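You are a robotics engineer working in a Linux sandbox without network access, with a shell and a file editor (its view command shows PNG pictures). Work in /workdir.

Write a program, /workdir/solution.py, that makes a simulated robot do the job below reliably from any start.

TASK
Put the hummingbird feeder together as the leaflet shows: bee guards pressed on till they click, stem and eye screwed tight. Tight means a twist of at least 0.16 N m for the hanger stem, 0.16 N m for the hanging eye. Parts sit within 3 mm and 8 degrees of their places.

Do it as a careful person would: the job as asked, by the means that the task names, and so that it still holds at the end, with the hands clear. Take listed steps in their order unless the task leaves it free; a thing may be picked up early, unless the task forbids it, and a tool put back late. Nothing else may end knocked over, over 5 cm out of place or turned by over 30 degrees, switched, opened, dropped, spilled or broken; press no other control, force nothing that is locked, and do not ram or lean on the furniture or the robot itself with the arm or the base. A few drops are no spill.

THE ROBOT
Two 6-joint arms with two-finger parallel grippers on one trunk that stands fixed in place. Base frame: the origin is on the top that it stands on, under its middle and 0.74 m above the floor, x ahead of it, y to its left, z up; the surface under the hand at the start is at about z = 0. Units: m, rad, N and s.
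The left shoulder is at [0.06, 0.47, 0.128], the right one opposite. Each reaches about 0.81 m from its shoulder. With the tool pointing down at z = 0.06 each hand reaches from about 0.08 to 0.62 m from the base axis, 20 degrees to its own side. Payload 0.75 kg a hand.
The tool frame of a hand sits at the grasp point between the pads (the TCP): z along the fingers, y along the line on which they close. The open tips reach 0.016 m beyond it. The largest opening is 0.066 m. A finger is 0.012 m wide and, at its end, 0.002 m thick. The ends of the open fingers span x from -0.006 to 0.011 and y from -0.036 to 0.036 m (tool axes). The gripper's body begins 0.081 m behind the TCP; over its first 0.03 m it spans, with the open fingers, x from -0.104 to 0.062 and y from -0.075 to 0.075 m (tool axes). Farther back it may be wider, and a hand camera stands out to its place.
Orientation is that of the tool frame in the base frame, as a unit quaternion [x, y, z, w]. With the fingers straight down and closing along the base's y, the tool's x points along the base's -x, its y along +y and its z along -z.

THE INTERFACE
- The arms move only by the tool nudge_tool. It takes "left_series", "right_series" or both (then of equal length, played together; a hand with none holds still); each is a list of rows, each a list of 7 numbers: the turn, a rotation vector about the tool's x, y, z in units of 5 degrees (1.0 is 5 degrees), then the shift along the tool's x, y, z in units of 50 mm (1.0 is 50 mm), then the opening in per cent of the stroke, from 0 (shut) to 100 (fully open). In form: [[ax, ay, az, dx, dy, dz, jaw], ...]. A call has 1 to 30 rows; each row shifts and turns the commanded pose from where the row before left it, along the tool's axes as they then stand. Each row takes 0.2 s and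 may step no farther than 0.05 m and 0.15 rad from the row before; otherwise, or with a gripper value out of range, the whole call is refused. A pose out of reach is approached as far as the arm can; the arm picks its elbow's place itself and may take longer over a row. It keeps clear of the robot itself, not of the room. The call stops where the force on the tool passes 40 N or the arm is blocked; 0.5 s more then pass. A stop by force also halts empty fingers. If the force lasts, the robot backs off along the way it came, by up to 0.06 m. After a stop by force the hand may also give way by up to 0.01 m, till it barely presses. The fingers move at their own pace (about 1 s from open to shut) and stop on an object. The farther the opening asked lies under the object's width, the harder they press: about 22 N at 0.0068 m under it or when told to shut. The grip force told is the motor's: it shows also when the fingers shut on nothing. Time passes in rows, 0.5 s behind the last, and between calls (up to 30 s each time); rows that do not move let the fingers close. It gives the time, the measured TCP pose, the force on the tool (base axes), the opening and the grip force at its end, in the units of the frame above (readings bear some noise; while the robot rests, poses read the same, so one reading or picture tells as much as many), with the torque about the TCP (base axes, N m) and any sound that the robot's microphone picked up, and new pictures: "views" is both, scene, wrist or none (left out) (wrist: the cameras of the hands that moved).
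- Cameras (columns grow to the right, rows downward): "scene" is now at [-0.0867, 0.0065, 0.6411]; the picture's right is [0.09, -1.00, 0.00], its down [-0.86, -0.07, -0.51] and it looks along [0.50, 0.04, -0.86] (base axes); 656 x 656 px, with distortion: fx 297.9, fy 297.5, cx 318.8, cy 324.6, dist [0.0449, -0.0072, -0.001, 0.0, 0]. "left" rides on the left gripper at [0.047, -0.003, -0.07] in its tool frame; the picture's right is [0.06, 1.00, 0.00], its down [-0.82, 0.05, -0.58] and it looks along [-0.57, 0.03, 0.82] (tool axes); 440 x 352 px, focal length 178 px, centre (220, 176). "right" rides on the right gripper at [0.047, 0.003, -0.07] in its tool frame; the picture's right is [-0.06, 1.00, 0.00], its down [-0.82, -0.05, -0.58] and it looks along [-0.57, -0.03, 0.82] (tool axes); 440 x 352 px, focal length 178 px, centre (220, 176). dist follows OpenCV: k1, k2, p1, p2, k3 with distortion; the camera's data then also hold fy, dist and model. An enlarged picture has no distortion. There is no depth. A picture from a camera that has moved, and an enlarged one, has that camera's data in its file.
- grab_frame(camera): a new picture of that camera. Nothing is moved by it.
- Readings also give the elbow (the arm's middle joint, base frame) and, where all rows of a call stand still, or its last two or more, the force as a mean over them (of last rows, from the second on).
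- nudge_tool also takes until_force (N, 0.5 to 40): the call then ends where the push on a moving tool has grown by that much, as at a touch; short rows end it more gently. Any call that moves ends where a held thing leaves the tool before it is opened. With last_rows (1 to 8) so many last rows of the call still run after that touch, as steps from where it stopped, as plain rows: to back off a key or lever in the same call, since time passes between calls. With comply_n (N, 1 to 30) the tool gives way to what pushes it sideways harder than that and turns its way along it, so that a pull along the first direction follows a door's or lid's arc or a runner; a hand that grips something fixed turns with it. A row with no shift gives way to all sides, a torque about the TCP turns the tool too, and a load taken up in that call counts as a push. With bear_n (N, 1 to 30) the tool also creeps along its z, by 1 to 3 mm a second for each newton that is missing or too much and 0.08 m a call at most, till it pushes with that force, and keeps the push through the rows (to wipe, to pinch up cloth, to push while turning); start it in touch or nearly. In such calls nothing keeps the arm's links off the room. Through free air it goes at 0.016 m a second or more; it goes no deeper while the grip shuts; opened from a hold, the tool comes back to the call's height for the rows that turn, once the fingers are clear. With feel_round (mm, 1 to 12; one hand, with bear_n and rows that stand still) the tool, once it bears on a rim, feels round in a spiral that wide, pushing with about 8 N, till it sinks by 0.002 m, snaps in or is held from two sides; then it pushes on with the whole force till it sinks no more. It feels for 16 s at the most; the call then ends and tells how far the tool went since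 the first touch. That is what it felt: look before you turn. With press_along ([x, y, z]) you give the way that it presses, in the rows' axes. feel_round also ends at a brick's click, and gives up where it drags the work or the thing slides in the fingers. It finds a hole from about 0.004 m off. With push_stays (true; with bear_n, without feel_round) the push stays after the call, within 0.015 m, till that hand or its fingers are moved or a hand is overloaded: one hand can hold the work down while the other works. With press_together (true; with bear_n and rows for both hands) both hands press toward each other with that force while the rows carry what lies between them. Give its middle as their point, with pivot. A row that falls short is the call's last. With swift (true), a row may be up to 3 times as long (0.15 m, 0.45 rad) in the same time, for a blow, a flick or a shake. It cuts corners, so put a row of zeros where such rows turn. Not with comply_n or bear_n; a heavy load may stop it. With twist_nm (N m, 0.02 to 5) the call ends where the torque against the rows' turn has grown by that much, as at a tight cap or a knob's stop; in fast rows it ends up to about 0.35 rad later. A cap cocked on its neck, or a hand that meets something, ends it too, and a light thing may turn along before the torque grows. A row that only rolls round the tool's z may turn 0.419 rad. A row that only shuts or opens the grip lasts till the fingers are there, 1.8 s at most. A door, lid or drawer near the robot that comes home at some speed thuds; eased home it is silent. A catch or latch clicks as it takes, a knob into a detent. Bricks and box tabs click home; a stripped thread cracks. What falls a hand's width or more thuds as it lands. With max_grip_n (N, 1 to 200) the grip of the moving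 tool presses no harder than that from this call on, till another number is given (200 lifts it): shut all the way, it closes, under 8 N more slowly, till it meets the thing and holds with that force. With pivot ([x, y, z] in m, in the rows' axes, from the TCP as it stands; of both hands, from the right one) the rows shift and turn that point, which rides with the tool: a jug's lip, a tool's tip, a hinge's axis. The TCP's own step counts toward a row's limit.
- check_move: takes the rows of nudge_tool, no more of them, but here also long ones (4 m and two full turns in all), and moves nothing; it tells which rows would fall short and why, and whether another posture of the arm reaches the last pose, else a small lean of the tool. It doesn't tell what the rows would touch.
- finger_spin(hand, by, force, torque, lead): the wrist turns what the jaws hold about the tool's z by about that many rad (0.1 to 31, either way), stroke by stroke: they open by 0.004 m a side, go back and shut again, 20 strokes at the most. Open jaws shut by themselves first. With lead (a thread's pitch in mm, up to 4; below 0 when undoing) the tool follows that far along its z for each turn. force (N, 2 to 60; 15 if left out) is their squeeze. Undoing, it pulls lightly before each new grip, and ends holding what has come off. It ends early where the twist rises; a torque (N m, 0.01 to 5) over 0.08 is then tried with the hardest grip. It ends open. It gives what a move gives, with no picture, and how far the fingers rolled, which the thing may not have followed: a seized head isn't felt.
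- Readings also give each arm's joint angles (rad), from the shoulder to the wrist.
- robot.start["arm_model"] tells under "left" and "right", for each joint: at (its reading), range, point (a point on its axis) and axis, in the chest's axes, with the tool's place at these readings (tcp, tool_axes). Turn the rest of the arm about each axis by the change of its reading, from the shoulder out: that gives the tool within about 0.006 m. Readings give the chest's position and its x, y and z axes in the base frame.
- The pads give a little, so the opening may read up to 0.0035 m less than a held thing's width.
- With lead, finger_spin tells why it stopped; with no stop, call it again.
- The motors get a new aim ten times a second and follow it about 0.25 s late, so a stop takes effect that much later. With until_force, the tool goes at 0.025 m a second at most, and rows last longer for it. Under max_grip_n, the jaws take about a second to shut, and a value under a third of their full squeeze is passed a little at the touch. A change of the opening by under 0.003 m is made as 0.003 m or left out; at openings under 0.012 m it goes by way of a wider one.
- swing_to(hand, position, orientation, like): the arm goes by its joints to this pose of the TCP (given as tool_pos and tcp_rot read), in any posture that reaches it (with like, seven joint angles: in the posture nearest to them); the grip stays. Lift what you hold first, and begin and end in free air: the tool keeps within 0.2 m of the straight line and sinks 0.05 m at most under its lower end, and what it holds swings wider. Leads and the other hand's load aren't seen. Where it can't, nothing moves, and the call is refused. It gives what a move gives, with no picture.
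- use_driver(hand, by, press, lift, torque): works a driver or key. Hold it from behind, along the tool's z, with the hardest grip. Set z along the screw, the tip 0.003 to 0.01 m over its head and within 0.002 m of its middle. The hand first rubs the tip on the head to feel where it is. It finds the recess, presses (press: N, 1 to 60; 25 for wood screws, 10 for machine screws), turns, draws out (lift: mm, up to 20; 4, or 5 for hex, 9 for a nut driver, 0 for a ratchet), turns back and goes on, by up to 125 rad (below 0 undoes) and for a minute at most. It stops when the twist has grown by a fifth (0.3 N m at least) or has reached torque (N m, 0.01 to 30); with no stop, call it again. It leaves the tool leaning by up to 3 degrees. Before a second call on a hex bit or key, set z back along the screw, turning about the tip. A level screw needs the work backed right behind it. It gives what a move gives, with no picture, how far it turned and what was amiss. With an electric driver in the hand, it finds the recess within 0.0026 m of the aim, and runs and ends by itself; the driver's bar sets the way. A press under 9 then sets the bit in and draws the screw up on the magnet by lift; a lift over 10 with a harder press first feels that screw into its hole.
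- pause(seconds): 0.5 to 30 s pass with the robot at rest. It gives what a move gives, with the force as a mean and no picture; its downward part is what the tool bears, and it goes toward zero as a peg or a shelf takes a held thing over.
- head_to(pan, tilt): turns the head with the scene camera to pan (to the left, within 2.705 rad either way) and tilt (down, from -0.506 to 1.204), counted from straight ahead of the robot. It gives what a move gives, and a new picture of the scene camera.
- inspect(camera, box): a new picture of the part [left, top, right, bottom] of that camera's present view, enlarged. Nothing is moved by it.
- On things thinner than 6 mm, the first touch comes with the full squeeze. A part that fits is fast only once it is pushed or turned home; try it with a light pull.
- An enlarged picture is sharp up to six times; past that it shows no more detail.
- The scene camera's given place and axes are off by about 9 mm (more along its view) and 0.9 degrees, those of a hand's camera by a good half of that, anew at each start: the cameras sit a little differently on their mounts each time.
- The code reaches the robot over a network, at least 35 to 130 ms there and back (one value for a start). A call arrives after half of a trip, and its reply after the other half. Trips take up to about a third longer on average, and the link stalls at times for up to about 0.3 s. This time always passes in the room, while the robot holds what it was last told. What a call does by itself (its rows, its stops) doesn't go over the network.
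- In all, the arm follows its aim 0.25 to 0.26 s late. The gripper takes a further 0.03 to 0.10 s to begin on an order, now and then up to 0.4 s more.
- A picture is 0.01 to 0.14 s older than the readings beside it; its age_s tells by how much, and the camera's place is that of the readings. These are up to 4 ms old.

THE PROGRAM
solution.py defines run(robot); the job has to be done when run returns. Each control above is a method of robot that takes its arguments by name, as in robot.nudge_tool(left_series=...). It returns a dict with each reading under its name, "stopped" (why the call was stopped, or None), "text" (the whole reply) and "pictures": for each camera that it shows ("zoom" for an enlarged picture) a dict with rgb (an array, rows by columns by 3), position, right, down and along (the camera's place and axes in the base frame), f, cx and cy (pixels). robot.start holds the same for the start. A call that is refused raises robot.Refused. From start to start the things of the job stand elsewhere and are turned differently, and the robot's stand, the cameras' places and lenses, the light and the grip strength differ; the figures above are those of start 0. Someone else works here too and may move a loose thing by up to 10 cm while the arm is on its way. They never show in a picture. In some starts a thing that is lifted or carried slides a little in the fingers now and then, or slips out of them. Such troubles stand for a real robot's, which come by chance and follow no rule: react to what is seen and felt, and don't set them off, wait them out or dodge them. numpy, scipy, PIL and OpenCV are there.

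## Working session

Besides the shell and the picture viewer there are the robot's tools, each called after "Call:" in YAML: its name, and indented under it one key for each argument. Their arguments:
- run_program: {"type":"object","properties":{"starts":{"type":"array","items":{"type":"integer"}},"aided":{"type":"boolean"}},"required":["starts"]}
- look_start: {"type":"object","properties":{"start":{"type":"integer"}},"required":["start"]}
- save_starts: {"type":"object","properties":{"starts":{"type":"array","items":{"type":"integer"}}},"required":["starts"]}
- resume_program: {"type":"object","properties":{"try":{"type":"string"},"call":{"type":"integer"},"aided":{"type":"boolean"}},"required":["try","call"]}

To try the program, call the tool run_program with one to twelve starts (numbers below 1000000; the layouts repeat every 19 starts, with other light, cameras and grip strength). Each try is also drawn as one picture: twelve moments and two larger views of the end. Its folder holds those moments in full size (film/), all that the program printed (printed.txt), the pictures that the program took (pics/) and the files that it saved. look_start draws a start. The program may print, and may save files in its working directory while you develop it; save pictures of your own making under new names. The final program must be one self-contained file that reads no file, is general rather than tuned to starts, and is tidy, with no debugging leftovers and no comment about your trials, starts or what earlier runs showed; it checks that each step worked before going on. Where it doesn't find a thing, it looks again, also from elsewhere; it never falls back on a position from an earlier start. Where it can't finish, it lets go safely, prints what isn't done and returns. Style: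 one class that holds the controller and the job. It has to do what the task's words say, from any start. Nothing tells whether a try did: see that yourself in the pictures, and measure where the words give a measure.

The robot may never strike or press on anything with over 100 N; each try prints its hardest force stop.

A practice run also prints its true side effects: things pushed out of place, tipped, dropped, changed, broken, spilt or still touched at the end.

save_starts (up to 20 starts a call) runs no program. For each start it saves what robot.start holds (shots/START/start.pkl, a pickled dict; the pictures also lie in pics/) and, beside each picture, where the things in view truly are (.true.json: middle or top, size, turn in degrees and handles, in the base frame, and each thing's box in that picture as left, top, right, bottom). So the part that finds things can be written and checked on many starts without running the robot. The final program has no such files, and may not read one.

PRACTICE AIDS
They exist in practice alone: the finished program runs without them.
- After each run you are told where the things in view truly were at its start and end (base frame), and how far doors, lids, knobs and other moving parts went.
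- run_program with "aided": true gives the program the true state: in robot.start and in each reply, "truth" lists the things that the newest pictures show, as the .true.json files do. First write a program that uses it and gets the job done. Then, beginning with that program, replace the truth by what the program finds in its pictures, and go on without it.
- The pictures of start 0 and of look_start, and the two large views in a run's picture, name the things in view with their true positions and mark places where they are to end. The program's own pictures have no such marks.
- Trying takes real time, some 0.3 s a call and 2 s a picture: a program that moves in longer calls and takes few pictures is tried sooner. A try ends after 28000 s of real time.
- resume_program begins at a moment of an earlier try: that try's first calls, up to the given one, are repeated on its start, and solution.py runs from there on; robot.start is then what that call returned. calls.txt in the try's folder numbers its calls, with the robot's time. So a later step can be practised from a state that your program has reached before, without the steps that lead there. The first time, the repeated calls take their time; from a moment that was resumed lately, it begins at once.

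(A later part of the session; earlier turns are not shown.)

```bash
cd /workdir && cat src/c_class.py
```

```text
# ---------------------------------------------------------------- the controller and the job

SLACK = np.r_[[0.25 * MM] * 3, [0.1 * DEG] * 3]  # what the model of an arm leaves unexplained
FIT_ERROR = np.r_[[0.08 * MM] * 3, [0.15 * DEG] * 3]  # what no fit of an outline gets below
WORK_PLACE = np.array([0.26, 0, 0])  # from here both arms reach all round the feeder
WORK_ROOM = 0.13
TILTS = (0, 12, -12, 24, -24, 36, -36)
STAND_UP_TILTS = (34, 38, 30)


class Feeder:
    """Finds the parts, drives both arms and builds the feeder."""

    def __init__(self, robot):
        self.robot = robot
        self.P = np.zeros((0, 0))
        self.head = self.node(None, np.eye(4), np.zeros(6))
        self.scene = self.camera("scene", self.head, np.eye(4), 10 * MM, 0.9 * DEG)
        self.arms = [self.new_arm(side) for side in SHOULDERS]
        self.parts = [self.node(None, np.eye(4), np.zeros(6), kind=kind, shape=SHAPES[kind],
                                known=False, fitted=False)
                      for kind, spec in KINDS.items() for _ in range(spec.count)]
        self.dish, self.cover = self.parts[:2]
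        self.fixed_heights = robot_heights()
        self.reply = robot.start

    # ------------------------------------------------------------ the filter

    def allot(self, sigma):
        """Adds unknowns with these standard deviations to the filter."""
        size = len(self.P)
        self.P = np.pad(self.P, (0, len(sigma)))
        self.P[size:, size:] = np.diag(np.square(sigma))
        return slice(size, len(self.P))

    def node(self, parent, T, sigma, **more):
        """A frame whose pose on its parent is estimated."""
        return Record(parent=parent, T=T, columns=self.allot(sigma), side=None, **more)

    def camera(self, name, parent, T, off_place, off_axes):
        picture = self.robot.start["pictures"][name]
        lens = view_of(picture, None)
        return self.node(parent, T, [off_place] * 3 + [off_axes] * 3, name=name,
                         f=lens.f, centre=lens.centre, size=lens.size)

    def new_arm(self, side):
        read = self.read_tool(side, self.robot.start)
        q = backward(side, read)
        arm = Record(side=side, q=q, aim=q, bias=np.zeros(6), base=np.zeros(3),
                     jaw=100.0, width=self.robot.start[side + "_width"], parked=False,
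                     mount=inverse(read) @ camera_pose(self.robot.start["pictures"][side]),
                     columns=self.allot([0.012] * 3 + [0.05] * 3 + [0.012, 0.008, 0.006]))
        arm.tool = self.node(arm, np.eye(4), SLACK)
        arm.camera = self.camera(side, arm.tool, arm.mount, 5 * MM, 0.5 * DEG)
        return arm

    def pose(self, node):
        if node is None:
            return np.eye(4)
        if node.side:
            return shift(node.base) @ forward(node.side, node.q + node.bias)
        return self.pose(node.parent) @ node.T

    def place(self, part):
        return carry(self.pose(part), part.shape.middle[None])[0]

    def sensitivity(self, node):
        """How each unknown moves a frame, as twists in the base frame."""
        if node is not None and not node.side:
            G = self.sensitivity(node.parent)
            G[:, node.columns] += adjoint(self.pose(node))
            return G
        G = np.zeros((6, len(self.P)))
        if node is not None:
            frames = links(node.side, node.q + node.bias)
            joints = [adjoint(shift(node.base) @ T)[:, 3 + axis] for T, axis in zip(frames, JOINT_AXES)]
            G[:, node.columns] = np.c_[np.transpose(joints), np.eye(6, 3)]
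        return G

    def relation(self, node, other):
        """A frame's pose as seen from another, and how each unknown changes it."""
        T = self.pose(node)
        return (inverse(self.pose(other)) @ T,
                adjoint(inverse(T)) @ (self.sensitivity(node) - self.sensitivity(other)))

    def absorb(self, J, H, pull, floor):
        """Takes in a measurement of the twist J x, unless it is too surprising."""
        soften = np.linalg.inv(np.eye(6) + H @ np.diag(floor ** 2))
        H, pull, cross = soften @ H, soften @ pull, self.P @ J.T
        blend = np.linalg.inv(np.eye(6) + H @ J @ cross)
        change = cross @ blend @ pull
        if (blend @ pull) @ (J @ change) > 36:
            return False
        self.P -= cross @ blend @ H @ cross.T
        self.P = (self.P + self.P.T) / 2 + np.diag((0.01 * change) ** 2)
        for arm in self.arms:
            arm.bias, arm.base = arm.bias + change[arm.columns][:6], arm.base + change[arm.columns][6:]
        for node in self.nodes():
            node.T = node.T @ step(change[node.columns])
        return True

    def nodes(self):
        return [self.scene] + [n for arm in self.arms for n in (arm.tool, arm.camera)] + self.parts

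    def loosen(self, node, sigma):
        """Allows for a shift and turn of about this size, along the base axes."""
        self.P[node.columns, node.columns] += spread(self.pose(node), sigma)

    def assume(self, part, parent, T, sigma):
        """Forgets what was known of a part and puts it at T on a parent."""
        part.parent, part.T, part.known = parent, T, True
        self.P[part.columns], self.P[:, part.columns] = 0, 0
        self.loosen(part, sigma)

    def attach(self, part, parent):
        """From now on the part moves with this parent."""
        A = np.eye(len(self.P))
        part.T, A[part.columns] = self.relation(part, parent)
        part.parent, self.P = parent, A @ self.P @ A.T

    # ------------------------------------------------------------ looking

    def picture(self, camera, middle=None, extent=0.0):
        """A picture, or an enlarged one of this many pixels round a pixel."""
        if middle is None or extent > 0.9 * camera.size[1]:
            picture = self.robot.grab_frame(camera=camera.name)["pictures"][camera.name]
        else:
            half = camera.size / 2 * max(extent / camera.size[1], 1 / 6)
            middle = np.clip(middle, half, camera.size - half)
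            box = [int(edge) for edge in np.r_[middle - half, middle + half]]
            picture = self.robot.inspect(camera=camera.name, box=box)["pictures"]["zoom"]
        for arm in self.arms:
            if camera is arm.camera:
                arm.q = backward(arm.side, camera_pose(picture) @ inverse(arm.mount))
        return view_of(picture, camera)

    def close_up(self, camera, *parts, margin=12 * MM):
        """An enlarged picture that just holds these parts."""
        points = np.concatenate([carry(self.relation(part, camera)[0], part.shape.points) for part in parts])
        pixels = project(camera, points)
        low, high = pixels.min(0), pixels.max(0)
        extent = (high - low).max() + 2 * margin * camera.f / points[:, 2].mean()
        return self.picture(camera, (low + high) / 2, extent)

    def hidden(self, view, part):
        """The pixels in which the arms or higher parts may hide a part."""
        mask = np.zeros(view.size[::-1], np.uint8)
        to_camera, level = inverse(self.pose(view.camera)), self.place(part)[2]
        for other in self.parts:
            if other.known and other is not part and other is not part.parent and self.place(other)[2] > level:
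                silhouette(view, other.shape, to_camera @ self.pose(other), mask)
        for arm in self.arms:
            pieces = [np.concatenate(pair) for finger in fingers(arm.width) for pair in zip(finger, finger[1:])]
            if view.camera is self.scene:
                forearm = inverse(self.pose(arm.tool)) @ links(arm.side, arm.q)[2]
                pieces += GRIPPER_PIECES + [carry(forearm, FOREARM_BODY)]
            for piece in pieces:
                points = carry(to_camera @ self.pose(arm.tool), piece)
                if points[:, 2].min() > 5 * MM:
                    paint(mask, project(view, points))
        return grown(mask, int(2 + 0.5 * MM * view.f / self.relation(part, view.camera)[0][2, 3].clip(0.07)))

    def observe(self, view, part, window=None, variants=(np.eye(4),)):
        """Looks for a part where it is expected.  True: found, and the filter has learnt from it;
        False: it isn't there; None: the picture doesn't show enough of that place."""
        expected, J = self.relation(part, view.camera)
        middle = carry(expected, part.shape.middle[None])[0]
        if middle[2] < 0.03:
            return None
        hidden = self.hidden(view, part)
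        if len(outline(view, part.shape, expected, hidden)[0]) < 14:
            return None
        scale = view.f / middle[2]
        floor = FIT_ERROR + np.r_[[0.1 / scale] * 3, [0.1 / scale / part.shape.radius] * 3]
        doubt = J @ self.P @ J.T + np.diag(floor ** 2)
        if window is None:
            across = (expected[:3, :3] @ adjoint(shift(-part.shape.middle))[:3])
            across = np.c_[np.eye(2), -middle[:2] / middle[2]] @ across
            window = 3.2 * np.sqrt(np.linalg.eigvalsh(across @ doubt @ across.T)[-1])
        start = expected
        if window * scale > 2 + 0.5 * MM * scale or len(variants) > 1:
            start = match_silhouette(view, part.shape, expected @ np.array(variants), window * scale, hidden)[1]
        fit = fit_outline(view, part.shape, start, expected, doubt, hidden)
        return bool(fit and fit.share > 0.5 and self.absorb(J, fit.H, fit.pull, floor))

    def in_sight(self, camera, poses, places):
        """Which places a hand camera at these poses shows clear of the open fingers."""
        points = carry(inverse(poses), places)
        u, v = np.moveaxis(project(camera, points) / camera.size, -1, 0)
        return ((points[..., 2] > 0.06) & (points[..., 2] < 0.35) & (abs(u - 0.5) < 0.45) & (v > 0.06)
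                & ((v < 0.38) | (abs(u - 0.5) < 0.11) & (v < 0.8)))

    def loose_parts(self):
        return [part for part in self.parts if part.known and part.parent is None]

    def look_around(self, arm):
        """Corrects the arm's model by the parts that its camera shows, the loneliest part first."""
        parts = self.loose_parts()
        places = np.array([self.place(part) for part in parts])
        seen = self.in_sight(arm.camera, self.pose(arm.camera), places)

        def loneliness(k):
            return min([apart(places[k], places[j]) for j, other in enumerate(parts)
                        if j != k and other.shape.colour == parts[k].shape.colour] + [1])

        order = [parts[k] for k in sorted(np.flatnonzero(seen), key=loneliness, reverse=True)]
        view = self.picture(arm.camera)
        before = self.P.copy(), arm.bias, arm.base, [node.T for node in self.nodes()]
        for first in range(min(3, len(order))):
            results = [self.observe(view, part) for part in order[first:] + order[:first]]
            if results.count(True) >= 2 * results.count(False):
                return
            self.P, arm.bias, arm.base = before[0].copy(), before[1], before[2]
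            for node, T in zip(self.nodes(), before[3]):
                node.T = T

    def calibrate(self, arm):
        """Shows the hand camera a few groups of parts, each time with another turn of the wrist."""
        self.take_turn(arm)
        chart = self.chart()
        spots = MAP_PLACES[::16, ::16].reshape(-1, 2)
        spots = spots[(abs(apart(spots, SHOULDERS[arm.side]) - 0.38) < 0.12) & (spots[:, 0] > 0.15)]
        bearings = heading(spots - SHOULDERS[arm.side][:2])
        for yaw, tilt in ((0, 0), (70, -20), (140, 0), (-60, 20), (-130, -15)):
            poses = (shift(np.c_[spots, np.full(len(spots), 0.14)]) @ turn(Z, bearings + yaw * DEG)
                     @ DOWN @ turn(Y, tilt * DEG))
            parts = self.loose_parts()
            seen = self.in_sight(arm.camera, poses @ arm.camera.T, np.array([self.place(p) for p in parts]))
            cost = 3 * apart(spots, self.pose(arm.tool)[:3, 3]) - 2 * np.sqrt(seen.sum(1))
            best = self.cheapest(arm, poses, cost, STROKE, chart, roomy=True)
            if best is not None and self.travel(arm, poses[best], chart):
                self.look_around(arm)

    # ------------------------------------------------------------ finding the parts

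    def turn_head(self, pan, tilt):
        picture = self.robot.head_to(pan=pan, tilt=tilt)["pictures"]["scene"]
        self.head.T = camera_pose(picture)
        return view_of(picture, self.scene)

    def strange_blobs(self, view, colour):
        """The blobs of a colour over the free table that no known part accounts for."""
        T = self.pose(self.scene)
        explained = np.zeros(view.size[::-1], np.uint8)
        for part in self.parts:
            if part.known and part.shape.colour in (colour, "warm"):
                shape = SHAPES["bowl"] if colour == "white" and part is self.dish else part.shape
                silhouette(view, shape, inverse(T) @ self.pose(part), explained)
        scale = view.f / T[2, 3]
        mask = (colour_map(view, colour) > 0.5) & (grown(explained, int(1 + 2 * MM * scale)) == 0)
        _, _, stats, middles = cv2.connectedComponentsWithStats(grown(mask.astype(np.uint8), int(1.5 * MM * scale)))
        for (left, top, wide, high, area), middle in zip(stats[1:], middles[1:]):
            place = cast(view, T, middle, 0.01)
            if (area > 15 * (MM * scale) ** 2 and look_up(self.fixed_heights, place) == 0
                    and -0.07 < place[0] < 0.8 and abs(place[1]) < 0.65):
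                whole = min(left, top) > 0 and (np.array([left + wide, top + high]) < view.size).all()
                yield middle, max(wide, high) * (inverse(T) @ np.r_[place, 1])[2] / view.f, whole

    def identify(self, view, colour, middle, extent):
        """Takes a blob for the missing part whose silhouette fits it best, if one does."""
        T, choices = self.pose(self.scene), []
        nothing = np.zeros(view.size[::-1], np.uint8)
        for kind, spec in KINDS.items():
            shape = SHAPES[kind]
            if shape.colour.replace("warm", "red") != colour or not 0.7 < extent / shape.radius < 3.6:
                continue
            place = cast(view, T, middle, 0.01) * [1, 1, 0]
            poses = []
            for tilt in spec.leans:
                period = 360 if tilt else spec.period
                yaws = np.arange(0, period or 1, 4 if kind == "cover" else 12) * DEG
                poses.append(resting(kind, place, yaws, tilt * DEG))
            poses = np.concatenate(poses)
            window = (4 * MM + min(0.5 * shape.radius, 0.02)) * view.f / np.linalg.norm(T[:3, 3] - place)
            score, pose = match_silhouette(view, shape, inverse(T) @ poses, window, nothing)
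            pose = T @ pose
            best = poses[np.abs(poses[:, :3, :3] - pose[:3, :3]).sum((1, 2)).argmin()]
            pixel = project(view, carry(inverse(T), pose[None, :3, 3]))[0]
            choices.append((score, kind, shift(cast(view, T, pixel, best[2, 3]) - best[:3, 3]) @ best))
        if choices:
            score, kind, pose = max(choices, key=lambda choice: choice[0])
            part = next((p for p in self.parts if p.kind == kind and not p.known), None)
            if part and score > 0.5:
                self.assume(part, None, pose, self.on_table(part, pose, 0.1, 10 * DEG))
                part.known = bool(self.observe(view, part, window=0))

    def on_table(self, part, T, slide, twist):
        """The errors of a part that rests on the table."""
        return [slide, slide, 0.1 * MM, 0, 0, twist if KINDS[part.kind].period or lean(T) > 0.3 else 0]

    def survey(self):
        """Looks over the table, with the arms out of the way, until all parts are known."""
        for arm in self.arms:
            self.park(arm)
        for pan, tilt in ((0, 1.05), (0.35, 0.9), (-0.35, 0.9)):
            view = self.turn_head(pan, tilt)
            if not pan and not self.dish.known:
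                self.fixed_heights = np.maximum(robot_heights(), backdrop_heights(view, self.pose(self.scene)))
            for part in self.loose_parts():
                mask = silhouette(view, part.shape, self.relation(part, self.scene)[0], np.zeros(view.size[::-1], np.uint8))
                part.known = mask.any() and colour_map(view, part.shape.colour)[mask > 0].mean() > 0.25
            for colour in ("red", "gold", "white"):
                done = []
                while not all(part.known for part in self.parts):
                    todo = [middle for middle, _, _ in self.strange_blobs(view, colour)
                            if all(apart(middle, other) > 20 for other in done)]
                    if not todo:
                        break
                    done.append(todo[0])
                    near = self.picture(self.scene, todo[0], 165)
                    for shade in ("red", "gold", "white"):
                        for middle, extent, whole in self.strange_blobs(near, shade):
                            if whole:
                                self.identify(near, shade, middle, extent)
            if all(part.known for part in self.parts):
                return

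    # ------------------------------------------------------------ moving

    @staticmethod
    def read_tool(side, reply):
        T = shift(reply[side + "_tool_pos"])
        T[:3, :3] = Rotation.from_quat(reply[side + "_tcp_rot"]).as_matrix()
        return T

    def take_readings(self, reply):
        for arm in self.arms:
            q = backward(arm.side, self.read_tool(arm.side, reply))
            keep, columns = np.exp(-abs(q - arm.q).max() / 0.3), arm.tool.columns
            arm.tool.T = step(keep * gap(np.eye(4), arm.tool.T))
            self.P[columns] *= keep
            self.P[:, columns] *= keep
            self.P[columns, columns] += (1 - keep ** 2) * np.diag(SLACK ** 2)
            arm.q, arm.width = q, reply[arm.side + "_width"]
        return reply

    def joints(self, arm, T):
        """The joint readings at which the tool truly stands at T."""
        return backward(arm.side, shift(-arm.base) @ T @ inverse(arm.tool.T)) - arm.bias

    def aim_for(self, arm, q, sense=0, force=0.0):
        """Where to aim the joints so that, coming in this sense, they stop at q and press down so hard."""
        lever, held = levers(arm.side, q), self.load(arm)
        force -= KINDS[held.kind].weight if held else 0
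        return (q + np.array([1, np.linalg.norm(lever[0])]) @ (SAG + sense * FRICTION)
                - force * lever[:, 2] * [0, 1, 1, 0, 0, 0] / STIFFNESS)

    def take_command(self, arm):
        """Makes the arm's command known, by giving it one that keeps the arm where it is."""
        arm.aim = self.aim_for(arm, arm.q)
        T = forward(arm.side, arm.aim)
        self.take_readings(self.robot.swing_to(hand=arm.side, position=T[:3, 3].tolist(),
                                               orientation=Rotation.from_matrix(T[:3, :3]).as_quat().tolist()))

    def send(self, arm, aims, **options):
        """Commands these joint angles, one row each unless the step is too long.  True if all ran."""
        path = [arm.aim]
        for aim in aims:
            twist, change = gap(*forward(arm.side, np.array([path[-1], aim]))), aim - path[-1]
            angle = max(np.linalg.norm(twist[3:]), abs(change).max())
            count = int(max(np.linalg.norm(twist[:3]) / 0.047, angle / (0.14 if change[:5].any() else 0.41))) + 1
            path += list(np.linspace(path[-1], aim, count + 1)[1:])
        for first in range(0, len(path) - 1, 30):
            poses = forward(arm.side, np.array(path[first:first + 31]))
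            steps = gap(poses[:-1], poses[1:]).round(9)
            rows = np.c_[steps[:, 3:] / (5 * DEG), steps[:, :3] / 0.05, np.full(len(steps), arm.jaw)]
            self.reply = self.take_readings(self.robot.nudge_tool(**{arm.side + "_series": rows.tolist()}, **options))
            arm.aim = path[first + len(rows)]
            if self.reply["stopped"]:
                arm.aim = arm.q
                return False
            if "out of reach" in self.reply["text"]:
                self.take_command(arm)
                return False
        return True

    def follow(self, arm, goals, **options):
        """Goes through these joint readings, one row each, aiming past them by what sag and friction take."""
        aims, reached, sense = [], arm.q, np.zeros(6)
        for goal in goals:
            moves = abs(goal - reached) > 0.0012
            sense, reached = np.where(moves, np.sign(goal - reached), sense), np.where(moves, goal, reached)
            aims.append(self.aim_for(arm, goal, sense))
        return self.send(arm, aims + aims[-1:], **options)

    def drive(self, arm, path, pace=1.0, **options):
        """Follows a path of joint readings, starting and ending gently."""
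        path = np.vstack([arm.q, path])
        poses = forward(arm.side, path)
        steps = gap(poses[:-1], poses[1:])
        length = np.maximum(np.linalg.norm(steps[:, :3], axis=1) / 0.04, np.linalg.norm(steps[:, 3:], axis=1) / 0.125)
        length = np.r_[0, np.cumsum(length + 1e-9)] / pace
        speeds = [0.3]
        while sum(speeds) < length[-1]:
            ramp = 0.3 + 0.35 * np.arange(len(speeds) + 1)
            speeds = np.minimum(np.minimum(ramp, ramp[::-1]), 1)
        times = np.cumsum(speeds) / sum(speeds) * length[-1]
        return self.follow(arm, np.transpose([np.interp(times, length, column) for column in path.T]), **options)

    def glide(self, arm, T, **options):
        """Moves the tool to T in a straight line."""
        here = self.pose(arm.tool)
        twist = gap(here, T)
        return self.drive(arm, self.joints(arm, np.array([here @ step(twist * k / 6) for k in range(1, 7)])), **options)

    def settle(self, arm, T, sideways, upward):
        """Moves the tool to T and corrects until it reads within these distances of it.  The last
        millimetres are left to shoulder and wrist; a joint that sticks is urged on harder."""
        urge = np.zeros(6)
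        for _ in range(5):
            off, before = (T - self.pose(arm.tool))[:3, 3], arm.q
            if np.hypot(*off[:2]) < sideways and abs(off[2]) < upward:
                return True
            if np.hypot(*off[:2]) > 4 * MM or abs(off[2]) > 8 * MM:
                done = self.glide(arm, T, pace=0.5)
            else:
                change = self.fine_move(arm, off, [upward, sideways, sideways])
                done = self.follow(arm, [arm.q + change + urge * np.sign(change)])
                urge = np.where(abs(arm.q - before) < 0.4 * abs(change), urge + 0.003, 0)
            if not done:
                break
        return False

    def fine_move(self, arm, offset, tolerances):
        """The turns of shoulder and wrist that shift the tool, less those too small to be worth it."""
        lever = levers(arm.side, arm.q)[[1, 3, 4]]
        change = np.linalg.solve(lever.T, offset)
        change *= abs(change) * np.linalg.norm(lever, axis=1) > 0.6 * np.array(tolerances)
        return np.r_[0, change[0], 0, change[1:], 0]

    def push(self, arm, force):
        """Presses straight down with about this force."""
        aim = self.aim_for(arm, arm.q, np.array([0, 1, 1, 0, 0, 0]), force)
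        return self.send(arm, np.linspace(arm.aim, aim, int(abs(aim - arm.aim).max() / 0.02) + 2)[1:])

    def set_jaw(self, arm, opening, **options):
        arm.jaw = float(np.clip(100 * opening / STROKE, 0, 100))
        return self.send(arm, [arm.aim], **options)

    def load(self, arm):
        return next((part for part in self.parts if part.known and part.parent is arm.tool), None)

    def chart(self, *ignored):
        """The heights of all that stands on the table, with three sizes of margin."""
        pieces = []
        for part in self.parts:
            if part.known and not any(part is other for other in ignored + tuple(map(self.load, self.arms))):
                for shape in (SHAPES["dish"], SHAPES["bowl"]) if part is self.dish else (part.shape,):
                    points = carry(self.pose(part), shape.points)
                    pieces += [points[piece] for piece in shape.pieces]
        heights = np.zeros_like(self.fixed_heights)
        for piece in sorted(pieces, key=lambda points: points[:, 2].max()):
            paint(heights, (piece[:, :2] - MAP_CORNER) / CELL, float(piece[:, 2].max()))
        heights = np.maximum(heights, self.fixed_heights)
        return Record(tight=grown(heights, 1) + 0.5 * MM, wide=grown(heights, 4) + 6 * MM,
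                      roomy=grown(heights, 8) + 14 * MM)

    def is_clear(self, arm, q, opening, chart, roomy=False):
        """Whether the arm touches nothing at these joint readings; roomy: with room for travel."""
        frames = shift(arm.base) @ np.array(links(arm.side, q + arm.bias))
        tips, held = fingers(opening).reshape(-1, 3), self.load(arm)
        if held and roomy:
            tips = np.r_[tips, carry(held.T, (SHAPES["bowl"] if held is self.dish else held.shape).points[::5])]
        body = (frames[-1] @ rise(-0.1))[..., :3, 3]
        clear = reachable(arm.side, q) & (apart(body, SHOULDERS[arm.side]) > 0.185)
        for T, points, heights in ((frames[-1], tips, chart.roomy if roomy else chart.tight),
                                   (frames[-1], GRIPPER_BODY, chart.wide), (frames[2], FOREARM_BODY, chart.wide)):
            points = carry(T, points)
            clear &= (points[..., 2] > look_up(heights, points)).all(-1)
        return clear

    def cheapest(self, arm, poses, cost, opening, chart, roomy=False, lift=0.0):
        """The cheapest of these tool poses that the arm can take, and leave by lifting."""
        q = self.joints(arm, np.array([poses, rise(lift / 2) @ poses, rise(lift) @ poses]))
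        order = np.flatnonzero(reachable(arm.side, q).all(0) & np.isfinite(cost))
        order = order[np.argsort(cost[order], kind="stable")]
        for first in range(0, len(order), 24):
            batch = order[first:first + 24]
            clear = self.is_clear(arm, q[:, batch], opening, chart, roomy).all(0)
            if clear.any():
                return batch[clear.argmax()]
        return None

    def effort(self, arm, poses):
        """About how many seconds the arm needs to get to these tool poses."""
        return abs((self.joints(arm, poses) - arm.q) * [2.5, 2.5, 2, 1.7, 1.7, 1.7]).max(-1)

    def travel(self, arm, T, chart):
        """Goes to a tool pose by the joints, over and round what is in the way."""
        here, shoulder = self.pose(arm.tool), np.array(SHOULDERS[arm.side])

        def detours(pose):
            inward = np.r_[shoulder[:2] - pose[:2, 3], 0] / apart(shoulder, pose[:3, 3])
            offsets = [inward * pull + [ahead, 0, up] for up in (0, 0.03, 0.06, 0.1, 0.15)
                       for pull, ahead in ((0, 0), (0.06, 0), (0.14, 0), (0, 0.1), (0, -0.08))]
            return self.joints(arm, shift(offsets) @ pose)

        def between(a, b):
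            return np.linspace(a, b, int(abs((b - a) * [1, 1, 1, 0.5, 0.5, 0.3]).max() / 0.025) + 2)

        def is_free(a, b):
            path = between(a, b)
            away = np.minimum(*(np.linalg.norm(forward(arm.side, path)[:, :3, 3] - forward(arm.side, end)[:3, 3], axis=1)
                                for end in (arm.q, goal)))
            opening = max(arm.width, STROKE * arm.jaw / 100)
            return (self.is_clear(arm, path[away > 0.015], opening, chart, True).all()
                    and self.is_clear(arm, path[away > 0.004], opening, chart).all())

        goal = self.joints(arm, T)
        outs = [q for q in detours(here) if is_free(arm.q, q)]
        ins = [q for q in detours(T) if is_free(q, goal)]
        ways = sorted(((a, b) for a in outs for b in ins), key=lambda way: np.linalg.norm(
            np.diff([arm.q, *way, goal], axis=0), axis=1).sum())
        for a, b in ways:
            if is_free(a, b):
                arm.parked = False
                path = np.vstack([between(arm.q, a), between(a, b), between(b, goal)])
                return self.drive(arm, path, pace=0.8 if self.load(arm) else 1.0)
        return False

    def park(self, arm):
        """Brings an arm out of the other's way and out of the scene camera's view."""
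        if not arm.parked:
            home = shift([0.28, SHOULDERS[arm.side][1], 0.25]) @ DOWN
            arm.parked = self.travel(arm, home, self.chart())

    def take_turn(self, arm):
        for other in self.arms:
            if other is not arm:
                self.park(other)
```

```bash
cd /workdir && cat src/d_job.py src/e_fit.py src/f_steps.py; cat mk.sh
```

```text
    # ------------------------------------------------------------ picking up and putting down

    def lift_for(self, part):
        """How far the fingers have to rise from a grip to be clear of the part."""
        return max(0.04, np.ptp(carry(self.pose(part), part.shape.points)[:, 2]) + 0.012)

    def choices(self, part, tilts, chart):
        """For each tilt and arm the handiest grasp of a part, as (cost, arm, tool pose)."""
        found, T = [], self.pose(part)
        for rank, tilt in enumerate(tilts):
            alike, width = grasps(part.kind, T, [tilt])
            for poses in alike[:, None] if lean(T) > 0.3 else [alike]:
                for arm in self.arms:
                    stretch = apart(poses[:, :3, 3] - HAND * poses[:, :3, 2], SHOULDERS[arm.side])
                    cost = self.effort(arm, poses) + 40 * np.maximum(stretch - 0.52, 0) + 2 * arm.parked + 3 * rank
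                    best = self.cheapest(arm, poses, cost, min(width + 16 * MM, STROKE), chart, lift=self.lift_for(part))
                    if best is not None:
                        found.append((cost[best], arm, poses[best]))
        return sorted(found, key=lambda choice: choice[0])

    def pick(self, arm, part, grasp):
        """Grips and lifts a part; if that fails, the part has to be found anew."""
        self.take_turn(arm)
        hold, lift = inverse(self.pose(part)) @ grasp, rise(self.lift_for(part))
        width = grasps(part.kind, self.pose(part), [0])[1]
        arm.jaw = 100.0
        if not self.travel(arm, lift @ grasp, self.chart()):
            return False
        self.loosen(part, self.on_table(part, self.pose(part), 1.5 * MM, 2 * DEG))
        for _ in range(3):
            part.known = bool(self.observe(self.picture(arm.camera), part))
            grasp = self.pose(part) @ hold
            if not part.known or apart(self.pose(arm.tool)[:3, 3], grasp[:3, 3]) < 5 * MM:
                break
            self.glide(arm, lift @ grasp)
        if not part.known:
            return False
        arm.jaw = min(100.0, 100 * (width + 16 * MM) / STROKE)
        self.settle(arm, grasp, 1.5 * MM, 1.5 * MM)
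        self.set_jaw(arm, 0)
        if -5.5 * MM < arm.width - width < 2.5 * MM:
            self.attach(part, arm.tool)
            part.T = shift([0, -carry(part.T, part.shape.middle[None])[0, 1], 0]) @ part.T
            self.loosen(part, [0.7 * MM, 0.7 * MM, 0.2 * MM, 0.7 * DEG, 0.7 * DEG, 4 * DEG])
            self.look_at_load(arm)
        else:
            part.known = False
            self.set_jaw(arm, width + 16 * MM)
        self.glide(arm, rise(0.04) @ self.pose(arm.tool) if part.known else lift @ grasp, pace=0.6)
        return part.known

    def let_go(self, arm, margin):
        """Takes the push off and opens the fingers by a margin."""
        arm.jaw = min(100.0, 100 * (arm.width + margin) / STROKE)
        self.send(arm, [self.aim_for(arm, arm.q)] * 3)

    def look_at_load(self, arm):
        part = self.load(arm)
        return self.observe(self.close_up(arm.camera, part, margin=7 * MM), part)

    def free_spots(self, part):
        """Places with room round them, within easy reach and off the work place, the best first."""
        taken = self.chart(part).tight > 2 * MM
        room = cv2.distanceTransform((~taken).astype(np.uint8), cv2.DIST_L2, 5) * CELL
        spots, room = MAP_PLACES[::10, ::10].reshape(-1, 2), room[::10, ::10].ravel()
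        stretch = np.minimum(*(apart(spots, shoulder) for shoulder in SHOULDERS.values()))
        good = ((room > 0.04) & (abs(stretch - 0.37) < 0.13) & (spots[:, 0] > 0.1) & (abs(spots[:, 1]) < 0.5)
                & (apart(spots, WORK_PLACE) > WORK_ROOM + 0.05))
        cost = apart(spots, self.place(part)) + 0.5 * apart(spots, WORK_PLACE) - 6 * np.minimum(room, 0.08)
        return np.c_[spots, np.zeros(len(spots))][good][np.argsort(cost[good])]

    def berth(self, arm, part, in_hand, spots, tilt, chart):
        """A resting pose on one of the spots to which this grip can bring a part, or None.
        A part that stays lying is laid so that it can be stood up from there."""
        yaws = np.arange(0, 360, 20) * DEG
        for spot in spots:
            rests = resting(part.kind, spot, yaws, tilt)
            if tilt:
                rests = np.concatenate([rests, rests @ turn(Z, np.pi)])
            poses = rests @ inverse(in_hand)
            q = self.joints(arm, poses)
            cost = self.effort(arm, poses) + 2 * abs(q[:, 3]) + 8 * np.maximum(0.8 - q[:, 4], 0)
            cost[poses[:, 2, 2] > -0.2] = np.inf
            for k in np.flatnonzero(np.isfinite(cost) & reachable(arm.side, q)) if tilt else ():
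                next_grasps = grasps(part.kind, rests[k], STAND_UP_TILTS[:1])[0][:1]
                if all(self.cheapest(other, next_grasps, np.zeros(1), STROKE, chart, lift=0.04) is None
                       for other in self.arms):
                    cost[k] = np.inf
            best = self.cheapest(arm, poses, cost, STROKE, chart, lift=0.05)
            if best is not None:
                return rests[best]
        return None

    def relay(self, part, spots=None):
        """Puts a part down upright on a handier spot; where one move can't do that, lying."""
        spots = self.free_spots(part)[:40] if spots is None else spots
        chart, tilt = self.chart(part), lean(self.pose(part))
        ways = [(0.0, TILTS)] if tilt < 0.3 else [(0.0, STAND_UP_TILTS), (tilt, TILTS)]
        for goal, tilts in ways:
            for _, arm, grasp in self.choices(part, tilts, chart):
                rest = self.berth(arm, part, inverse(grasp) @ self.pose(part), spots, goal, chart)
                if rest is not None:
                    return self.pick(arm, part, grasp) and self.put_down(arm, part, rest)
        return False

    def put_down(self, arm, part, rest):
        chart = self.chart()
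        self.travel(arm, rise(0.04) @ rest @ inverse(part.T), chart)
        self.look_at_load(arm)
        goal = rest @ inverse(part.T)
        self.glide(arm, rise(6 * MM) @ goal, pace=0.6)
        self.glide(arm, rise(-2.5 * MM) @ goal, pace=0.3)
        rest = shift(np.r_[(self.pose(part) - rest)[:2, 3], 0]) @ rest
        self.let_go(arm, 24 * MM)
        self.assume(part, None, rest, self.on_table(part, rest, 2 * MM, 3 * DEG))
        self.glide(arm, rise(0.05) @ goal, pace=0.6)
        return True

    # ------------------------------------------------------------ fitting

    def free_seats(self, kind):
        """The part that bears this kind of part, and the poses on it that are still free."""
        spec = KINDS[kind]
        base = next(part for part in self.parts if part.kind == spec.base)
        seats = turn(Z, np.arange(spec.count) * 72 * DEG) @ shift(np.array(spec.seat) * MM)
        for part in self.parts:
            if part.kind == kind and part.fitted:
                seats = seats[apart(seats[:, :3, 3], part.T[:3, 3]) > 0.02]
        yaws = np.arange(0, 360, 72 if kind == "flower" else 15) * DEG
        return base, (seats[:, None] @ turn(Z, yaws)).reshape(-1, 4, 4)

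    def choose_seat(self, arm, part, chart):
        """The handiest seat for the held part: near the arm, with the cover in the hand camera's view."""
        base, seats = self.free_seats(part.kind)
        spec, poses = KINDS[part.kind], self.pose(base) @ seats @ inverse(part.T)
        cost = self.effort(arm, poses) + 30 * apart(poses[:, :3, 3], SHOULDERS[arm.side])
        if spec.count > 1:
            cost += 2.5 * abs(wrap(heading(poses[:, :3, 0]) - heading(poses[:, :3, 3] - self.place(base))))
        if spec.threaded:
            cost += 3 * abs(self.joints(arm, poses)[:, 5] + 2.5)
        best = self.cheapest(arm, poses, cost, min(arm.width + 16 * MM, STROKE), chart, lift=(spec.entry + spec.hover) * MM)
        return base, None if best is None else seats[best]

    def take_aim(self, arm, part):
        """Looks at the held part and at the feeder below it."""
        if part is self.cover:
            view = self.close_up(self.scene, self.cover, self.dish)
            return self.observe(view, self.cover) and self.observe(view, self.dish) is not False
        view = self.close_up(arm.camera, self.cover)
        found = self.observe(view, self.cover)
        below = [other for other in self.parts if other.fitted and other is not self.cover
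                 and apart(self.pose(other)[:3, 3], self.pose(part)[:3, 3]) < 0.02]
        held = self.observe(view, part) if part.kind == "stem" else self.look_at_load(arm)
        if below:
            self.observe(self.close_up(arm.camera, below[0], margin=6 * MM), below[0])
        return found and held is not False

    def height_over(self, part, base, seat):
        return (inverse(self.pose(base) @ seat) @ self.pose(part))[2, 3]

    def enter(self, arm, part, base, seat, entry):
        """Lowers the held part on to its peg or rod by the shoulder alone, which keeps it in line.
        If it stands on the tip, the wrist slides it about under a light push until it drops."""
        goal = self.pose(base) @ seat @ rise(entry) @ inverse(part.T)
        self.settle(arm, rise(3.5 * MM) @ goal, 1.0 * MM, 2 * MM)
        way = entry - 6 * MM - self.height_over(part, base, seat)
        down = np.eye(6)[1] * way / levers(arm.side, arm.q)[1, 2]
        self.follow(arm, arm.q + np.linspace(0, 1, 4)[1:, None] * down)
        for k in range(12):
            if self.height_over(part, base, seat) < entry - 2.3 * MM:
                return True
            spiral = 0.45 * MM * np.sqrt(k) * np.array([np.cos(2.4 * k), np.sin(2.4 * k)])
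            change = self.fine_move(arm, np.r_[(goal - self.pose(arm.tool))[:2, 3] + spiral, 0], [1, 0.4 * MM, 0.4 * MM])
            aim = self.aim_for(arm, arm.q + change, np.sign(change) * 1.8 + [0, 1, 1, 0, 0, 0], 3.0)
            self.send(arm, [aim, aim])
        return False

    def fit(self, arm, part):
        """Brings the held part to its place on the feeder."""
        spec, chart = KINDS[part.kind], self.chart()
        base, seat = self.choose_seat(arm, part, chart)
        if seat is None:
            return False

        def tool_at(height):
            return self.pose(base) @ seat @ rise(height) @ inverse(part.T)

        entry, hover = spec.entry * MM, (spec.entry + spec.hover) * MM
        if part is self.cover:
            aside = np.array(SHOULDERS[arm.side]) - self.place(base)
            self.travel(arm, shift(0.15 * aside / np.linalg.norm(aside) * [1, 1, 0]) @ tool_at(hover), chart)
            self.look_at_load(arm)
            self.loosen(base, self.on_table(base, self.pose(base), 1.5 * MM, 0))
            self.take_aim(arm, part)
        if not self.travel(arm, tool_at(hover), chart):
            return False
        for _ in range(5):
            self.loosen(part, [0.3 * MM] * 3 + [0.5 * DEG] * 3)
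            self.take_aim(arm, part)
            if self.enter(arm, part, base, seat, entry):
                break
            self.glide(arm, tool_at(hover), pace=0.5)
        else:
            return False
        self.glide(arm, tool_at(-2.5 * MM), pace=0.35)
        if part.kind == "guard":
            self.push(arm, 15)
        self.release(arm, part, base, seat)
        return True

    def release(self, arm, part, base, seat):
        spin = heading((inverse(self.pose(base) @ seat) @ self.pose(part))[:3, 0])
        self.let_go(arm, 16 * MM)
        self.assume(part, base, seat @ turn(Z, spin), [0.5 * MM, 0.5 * MM, 0.3 * MM, 0, 0, 2 * DEG])
        part.fitted = True
        if part is self.cover:
            self.attach(part, None)
            self.attach(base, part)
            base.shape, base.fitted = SHAPES["stud"], True
        self.glide(arm, rise(self.lift_for(part)) @ self.pose(arm.tool), pace=0.6)

    # ------------------------------------------------------------ the steps

    def in_the_way(self, part):
        need = 0.19 if part is self.cover else WORK_ROOM + max(part.shape.radius - 0.018, 0)
        return apart(WORK_PLACE, self.place(part)) < need

    def prepare(self):
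        """Step 1: the dish stands on the work place, with room round it."""
        for _ in range(12):
            if not all(part.known for part in self.parts):
                self.survey()
            blocking = [part for part in self.parts[1:] if self.in_the_way(part)]
            if blocking:
                self.relay(blocking[0])
            elif apart(self.place(self.dish), WORK_PLACE) > 8 * MM:
                self.relay(self.dish, [WORK_PLACE])
            else:
                return True
        return False

    def fetch(self, kind):
        """Picks up a part of this kind upright, with the fingers straight down.  Gives the arm."""
        for _ in range(8):
            if not all(part.known for part in self.parts):
                self.survey()
            parts = [part for part in self.loose_parts() if part.kind == kind and not part.fitted]
            direct = [choice + (part,) for part in parts if lean(self.pose(part)) < 0.3
                      for choice in self.choices(part, [0], self.chart(part))]
            if direct:
                _, arm, grasp, part = min(direct, key=lambda choice: choice[0])
                if self.pick(arm, part, grasp):
                    return arm
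            elif parts:
                self.relay(parts[0])
        return None

    def start(self):
        for arm in self.arms:
            self.take_command(arm)
        self.survey()
        for arm in self.arms[::-1]:
            self.calibrate(arm)


def run(robot):
    Feeder(robot).build()
#!/bin/sh
cd /workdir && cat src/[a-f]_*.py > feeder.py && python3 -c "import feeder"
```

```bash
cd /workdir && cat dev.py; cat solution.py; ls runs; ls runs/017_start12; du -sh runs; df -h /workdir
```

```text
import sys,os,pickle,time,traceback,numpy as np,cv2
sys.path.insert(0,'/workdir')
import feeder as F
from feeder import *
np.set_printoptions(precision=2,suppress=True,linewidth=200)
cv2.setNumThreads(1)
NAMES={'feeder dish':'dish','feeder cover':'cover','feeder flower':'flower','ant moat':'moat','bee guard':'guard','hanger stem':'stem','hanging eye':'eye'}
OUT=[None]
def say(*a):
    if OUT[0] is None: OUT[0]=open('dev.txt','w')
    print(*a,file=OUT[0],flush=True)
class Tap:
    def __init__(s,robot,n=0):
        s.r=robot; s.start=robot.start; s.Refused=robot.Refused; s.n=n; s.last=dict(robot.start)
        s.f=open('tape.pkl','wb'); pickle.dump(('start',{},dict(robot.start),n),s.f)
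    def __getattr__(s,name):
        def call(**kw):
            s.n+=1
            try: r=getattr(s.r,name)(**kw)
            except s.Refused as e:
                pickle.dump((name,kw,str(e),s.n),s.f); say(s.n,'REFUSED',name,e); raise
            pickle.dump((name,kw,dict(r),s.n),s.f); s.f.flush(); s.last.update(r); s.reply=r
            return r
        return call
def tape(path):
    with open(path,'rb') as f:
        while True:
            try: yield pickle.load(f)
            except EOFError: return
class End(BaseException): pass
class Replay:
    class Refused(Exception): pass
    def __init__(s,folder,n=0):
        s.it=tape(folder+'/tape.pkl'); _,_,s.start,s.n=next(s.it); s.last=dict(s.start)
        while s.n<n:
            _,_,r,s.n=next(s.it)
            if isinstance(r,dict): s.last.update(r)
    def __getattr__(s,name):
        def call(**kw):
            try: nm,k,r,s.n=next(s.it)
            except StopIteration: raise End('tape over')
            if nm!=name: raise End(f'diverged at {s.n}: {name} vs {nm}')
            if isinstance(r,str): raise s.Refused(r)
            s.last.update(r); s.reply=r; return r
        return call
def overlay(f,view,part,T0=None,scale=2):
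    im=cv2.resize(np.clip(view.image,0,255).astype(np.uint8),None,fx=scale,fy=scale,interpolation=cv2.INTER_CUBIC) if not hasattr(view,'drawn') else view.drawn
    hid=f.hidden(view,part)
    for T,c in ((T0,(255,0,255)),(f.relation(part,view.camera)[0],(0,0,255))):
        if T is None: continue
        _,at,n,_=outline(view,part.shape,T,hid)
        for p in (at+0.5)*scale-0.5: cv2.circle(im,tuple(np.round(p*8).astype(int)),5,c,-1,cv2.LINE_AA,3)
    if len(at):
        off,ok=find_edges(view,at,n,part.shape.colour,2.5)
        for p in ((at+n*off[:,None])[ok]+0.5)*scale-0.5: cv2.circle(im,tuple(np.round(p*8).astype(int)),4,(0,255,0),-1,cv2.LINE_AA,3)
    view.drawn=im; return im
LASTFIT=[None]
_fit=F.fit_outline
def fit_(*a): LASTFIT[0]=r=_fit(*a); return r
F.fit_outline=fit_
class Dev(Feeder):
    DRAW=None; VERB=1
    def tag(s): return f'[{s.robot.n} {s.robot.last.get("time",0):.0f}s]'
    def nm(s,p): return p.kind+str([id(x) for x in s.parts].index(id(p)))
    def true(s,part):
        T=[t for t in s.robot.last.get('truth',[]) if NAMES.get(t['name'])==part.kind]
        if not T: return None
        return min(T,key=lambda t:np.linalg.norm(t['centre']-s.place(part)))
    def observe(s,view,part,*a,**k):
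        T0=s.relation(part,view.camera)[0]; LASTFIT[0]=None
        r=super().observe(view,part,*a,**k); f=LASTFIT[0]
        T1,J=s.relation(part,view.camera); d=gap(T0,T1); t=s.true(part)
        if r is not None or s.VERB>1:
            say(s.tag(),'  obs',view.camera.name,'z%.1f'%(view.f/view.camera.f),s.nm(part),r,'share %.2f/%d'%(f.share,f.total) if f else '','d',d[:3]*1000,np.round(d[3:]/DEG,1),*(('err',np.round((s.place(part)-t['centre'])*1000,1),'tilt',t['tilt']) if t else ()))
        if s.DRAW and s.DRAW(s.robot.n,r): cv2.imwrite(f'/workdir/v/o{s.robot.n:04d}.png',overlay(s,view,part,T0)[...,::-1])
        return r
    def follow(s,arm,goals,*a,**k):
        r=super().follow(arm,goals,*a,**k)
        e=(forward(arm.side,arm.q)-forward(arm.side,goals[-1]))[:3,3]*1000
        if s.VERB>0 or not r: say(s.tag(),'  go',arm.side[0],len(goals),np.round(s.pose(arm.tool)[:3,3]*1000).astype(int),'e',np.round(e,1),'dq',np.round((arm.q-goals[-1])*1000).astype(int),'F',s.reply.get(arm.side+'_contact_force'),'' if r else 'STOP')
        return r
    def enter(s,arm,part,base,seat,entry,*a,**k):
        r=super().enter(arm,part,base,seat,entry,*a,**k)
        d=(inverse(s.pose(base)@seat)@s.pose(part))[:3,3]*1000
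        say(s.tag(),'enter',s.nm(part),r,'off',d,'entry',entry*1000); return r
    def fine_move(s,arm,off,tol):
        r=super().fine_move(arm,off,tol)
        if tol[0]==1: say(s.tag(),'  seek',off[:2]*1000,'z %.1f'%(s.pose(arm.tool)[2,3]*1000),'F',s.reply[arm.side+'_contact_force'])
        return r
    def let_go(s,arm,*a):
        p=s.load(arm)
        if p: say(s.tag(),'let_go',s.nm(p),'at',s.pose(p)[:3,3]*1000,'lean %.1f'%(lean(s.pose(p))/DEG),'w',arm.width,'F',s.reply.get(arm.side+'_contact_force'))
        return super().let_go(arm,*a)
    def take_readings(s,r):
        extra={k:v for k,v in r.items() if not k.startswith(('left','right','chest','head')) and k not in('time','text','stopped','pictures','truth')}
        extra.pop('stops so far',0)
        if extra: say(s.tag(),'  EXTRA',extra)
        if 'out of reach' in r['text']: say(s.tag(),'  REACH',r['text'][-250:])
        return super().take_readings(r)
    def save(s,label=''):
        pickle.dump({k:v for k,v in s.__dict__.items() if k!='robot'},open(f'ck{s.robot.n}.pkl','wb')); say(s.tag(),'CHECKPOINT',label)
def show(s,x):
    if isinstance(x,Record): return x.side if getattr(x,'side',None) else s.nm(x) if hasattr(x,'kind') else '.'
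    if isinstance(x,np.ndarray) and x.shape==(4,4): return '%s/%.0f'%(np.round(x[:3,3]*1000).astype(int),lean(x)/DEG)
    if isinstance(x,dict): return '{..}'
    return str(x)[:60]
def trace(name):
    if not hasattr(Feeder,name): return
    def f(s,*a,**k):
        say(s.tag(),name,*[show(s,x) for x in a]); t=time.process_time()
        r=getattr(super(Dev,s),name)(*a,**k)
        if r is not True: say(s.tag(),name,'->',show(s,r),'w',[round(a.width*1000,1) for a in s.arms])
        return r
    setattr(Dev,name,f)
for n in 'survey calibrate pick relay put_down fetch prepare fit'.split(): trace(n)
def make(robot,ck=None):
    if ck:
        s=Dev.__new__(Dev); s.__dict__.update(pickle.load(open(ck,'rb'))); n=int(os.path.basename(ck)[2:-4])
        s.robot=Tap(robot,n) if not isinstance(robot,Replay) else robot
        return s
    return Dev(Tap(robot) if not isinstance(robot,Replay) else robot)
def calib(s):
    for a in s.arms:
        sd=np.sqrt(np.diag(s.P))*1000
        say(a.side,'bias',a.bias*1000,'sd',sd[a.columns][:6],'base',a.base*1000,'mount',a.camera.T[:3,3]*1000,'sd',sd[a.camera.columns][:3])
import sys; sys.path.insert(0,'/workdir')
from dev import *
def run(robot):
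    s=make(robot,'/workdir/runs/016_start12/ck175.pkl'); s.VERB=1
    arm=s.arms[1]; part=s.load(arm); spec=KINDS['stem']; chart=s.chart()
    base,seat=s.choose_seat(arm,part,chart)
    if not s.enter(arm,part,base,seat,spec.entry*MM): return
    s.save('entered')
    def st(tag):
        t=s.true(part); d=s.true(s.dish); c=s.true(s.cover); r=s.reply
        say(s.tag(),tag,'q5 %.3f lag %.3f'%(arm.q[5],arm.aim[5]-arm.q[5]),'off',(s.pose(part)-s.pose(base)@seat)[:3,3]*1000,'F',r['right_contact_force'],'T',r['right_ft_torque'][2],'w',arm.width,'true',t and (t['centre'],t['yaw'],t['tilt']),d and (d['centre'][:2],d['yaw']),c and c['yaw'],r['stopped'] or '')
    s.push(arm,3); st('pushed'); say('in hand',part.T[:3,3]*1000)
    for stroke in range(6):
        while arm.aim[5]<2.0:
            ok=s.send(arm,[arm.aim+[0,0,0,0,0,.2*k] for k in (1,2,3,4)]); st('roll')
            if abs(s.reply['right_ft_torque'][2])>0.14: s.save('tight'); return
        s.picture(s.scene); st('seen')
        s.let_go(arm,10*MM); s.send(arm,[arm.aim*[1,1,1,1,1,0]+[0,0,0,0,0,-2.7]]); s.set_jaw(arm,0); s.push(arm,3); st('regrip'); s.save()
002_start12
003_start12
004_start12
005_start12
006_start12
007_start10
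007_start12
007_start7
008_start0
008_start12
008_start8
009_start12
010_start12
011_start12
011_start3
012_start0
012_start12
013_start12
013_start8
014_start12
015_start12
016_start12
017_start12
calls.txt
ck179.pkl
ck191.pkl
ck202.pkl
ck213.pkl
ck224.pkl
ck225.pkl
dev.txt
film
film.png
pics
printed.txt
solution.py
tape.pkl
702M	runs
Filesystem      Size  Used Avail Use% Mounted on
/dev/vda        252G  2.3G   79G   3% /
```

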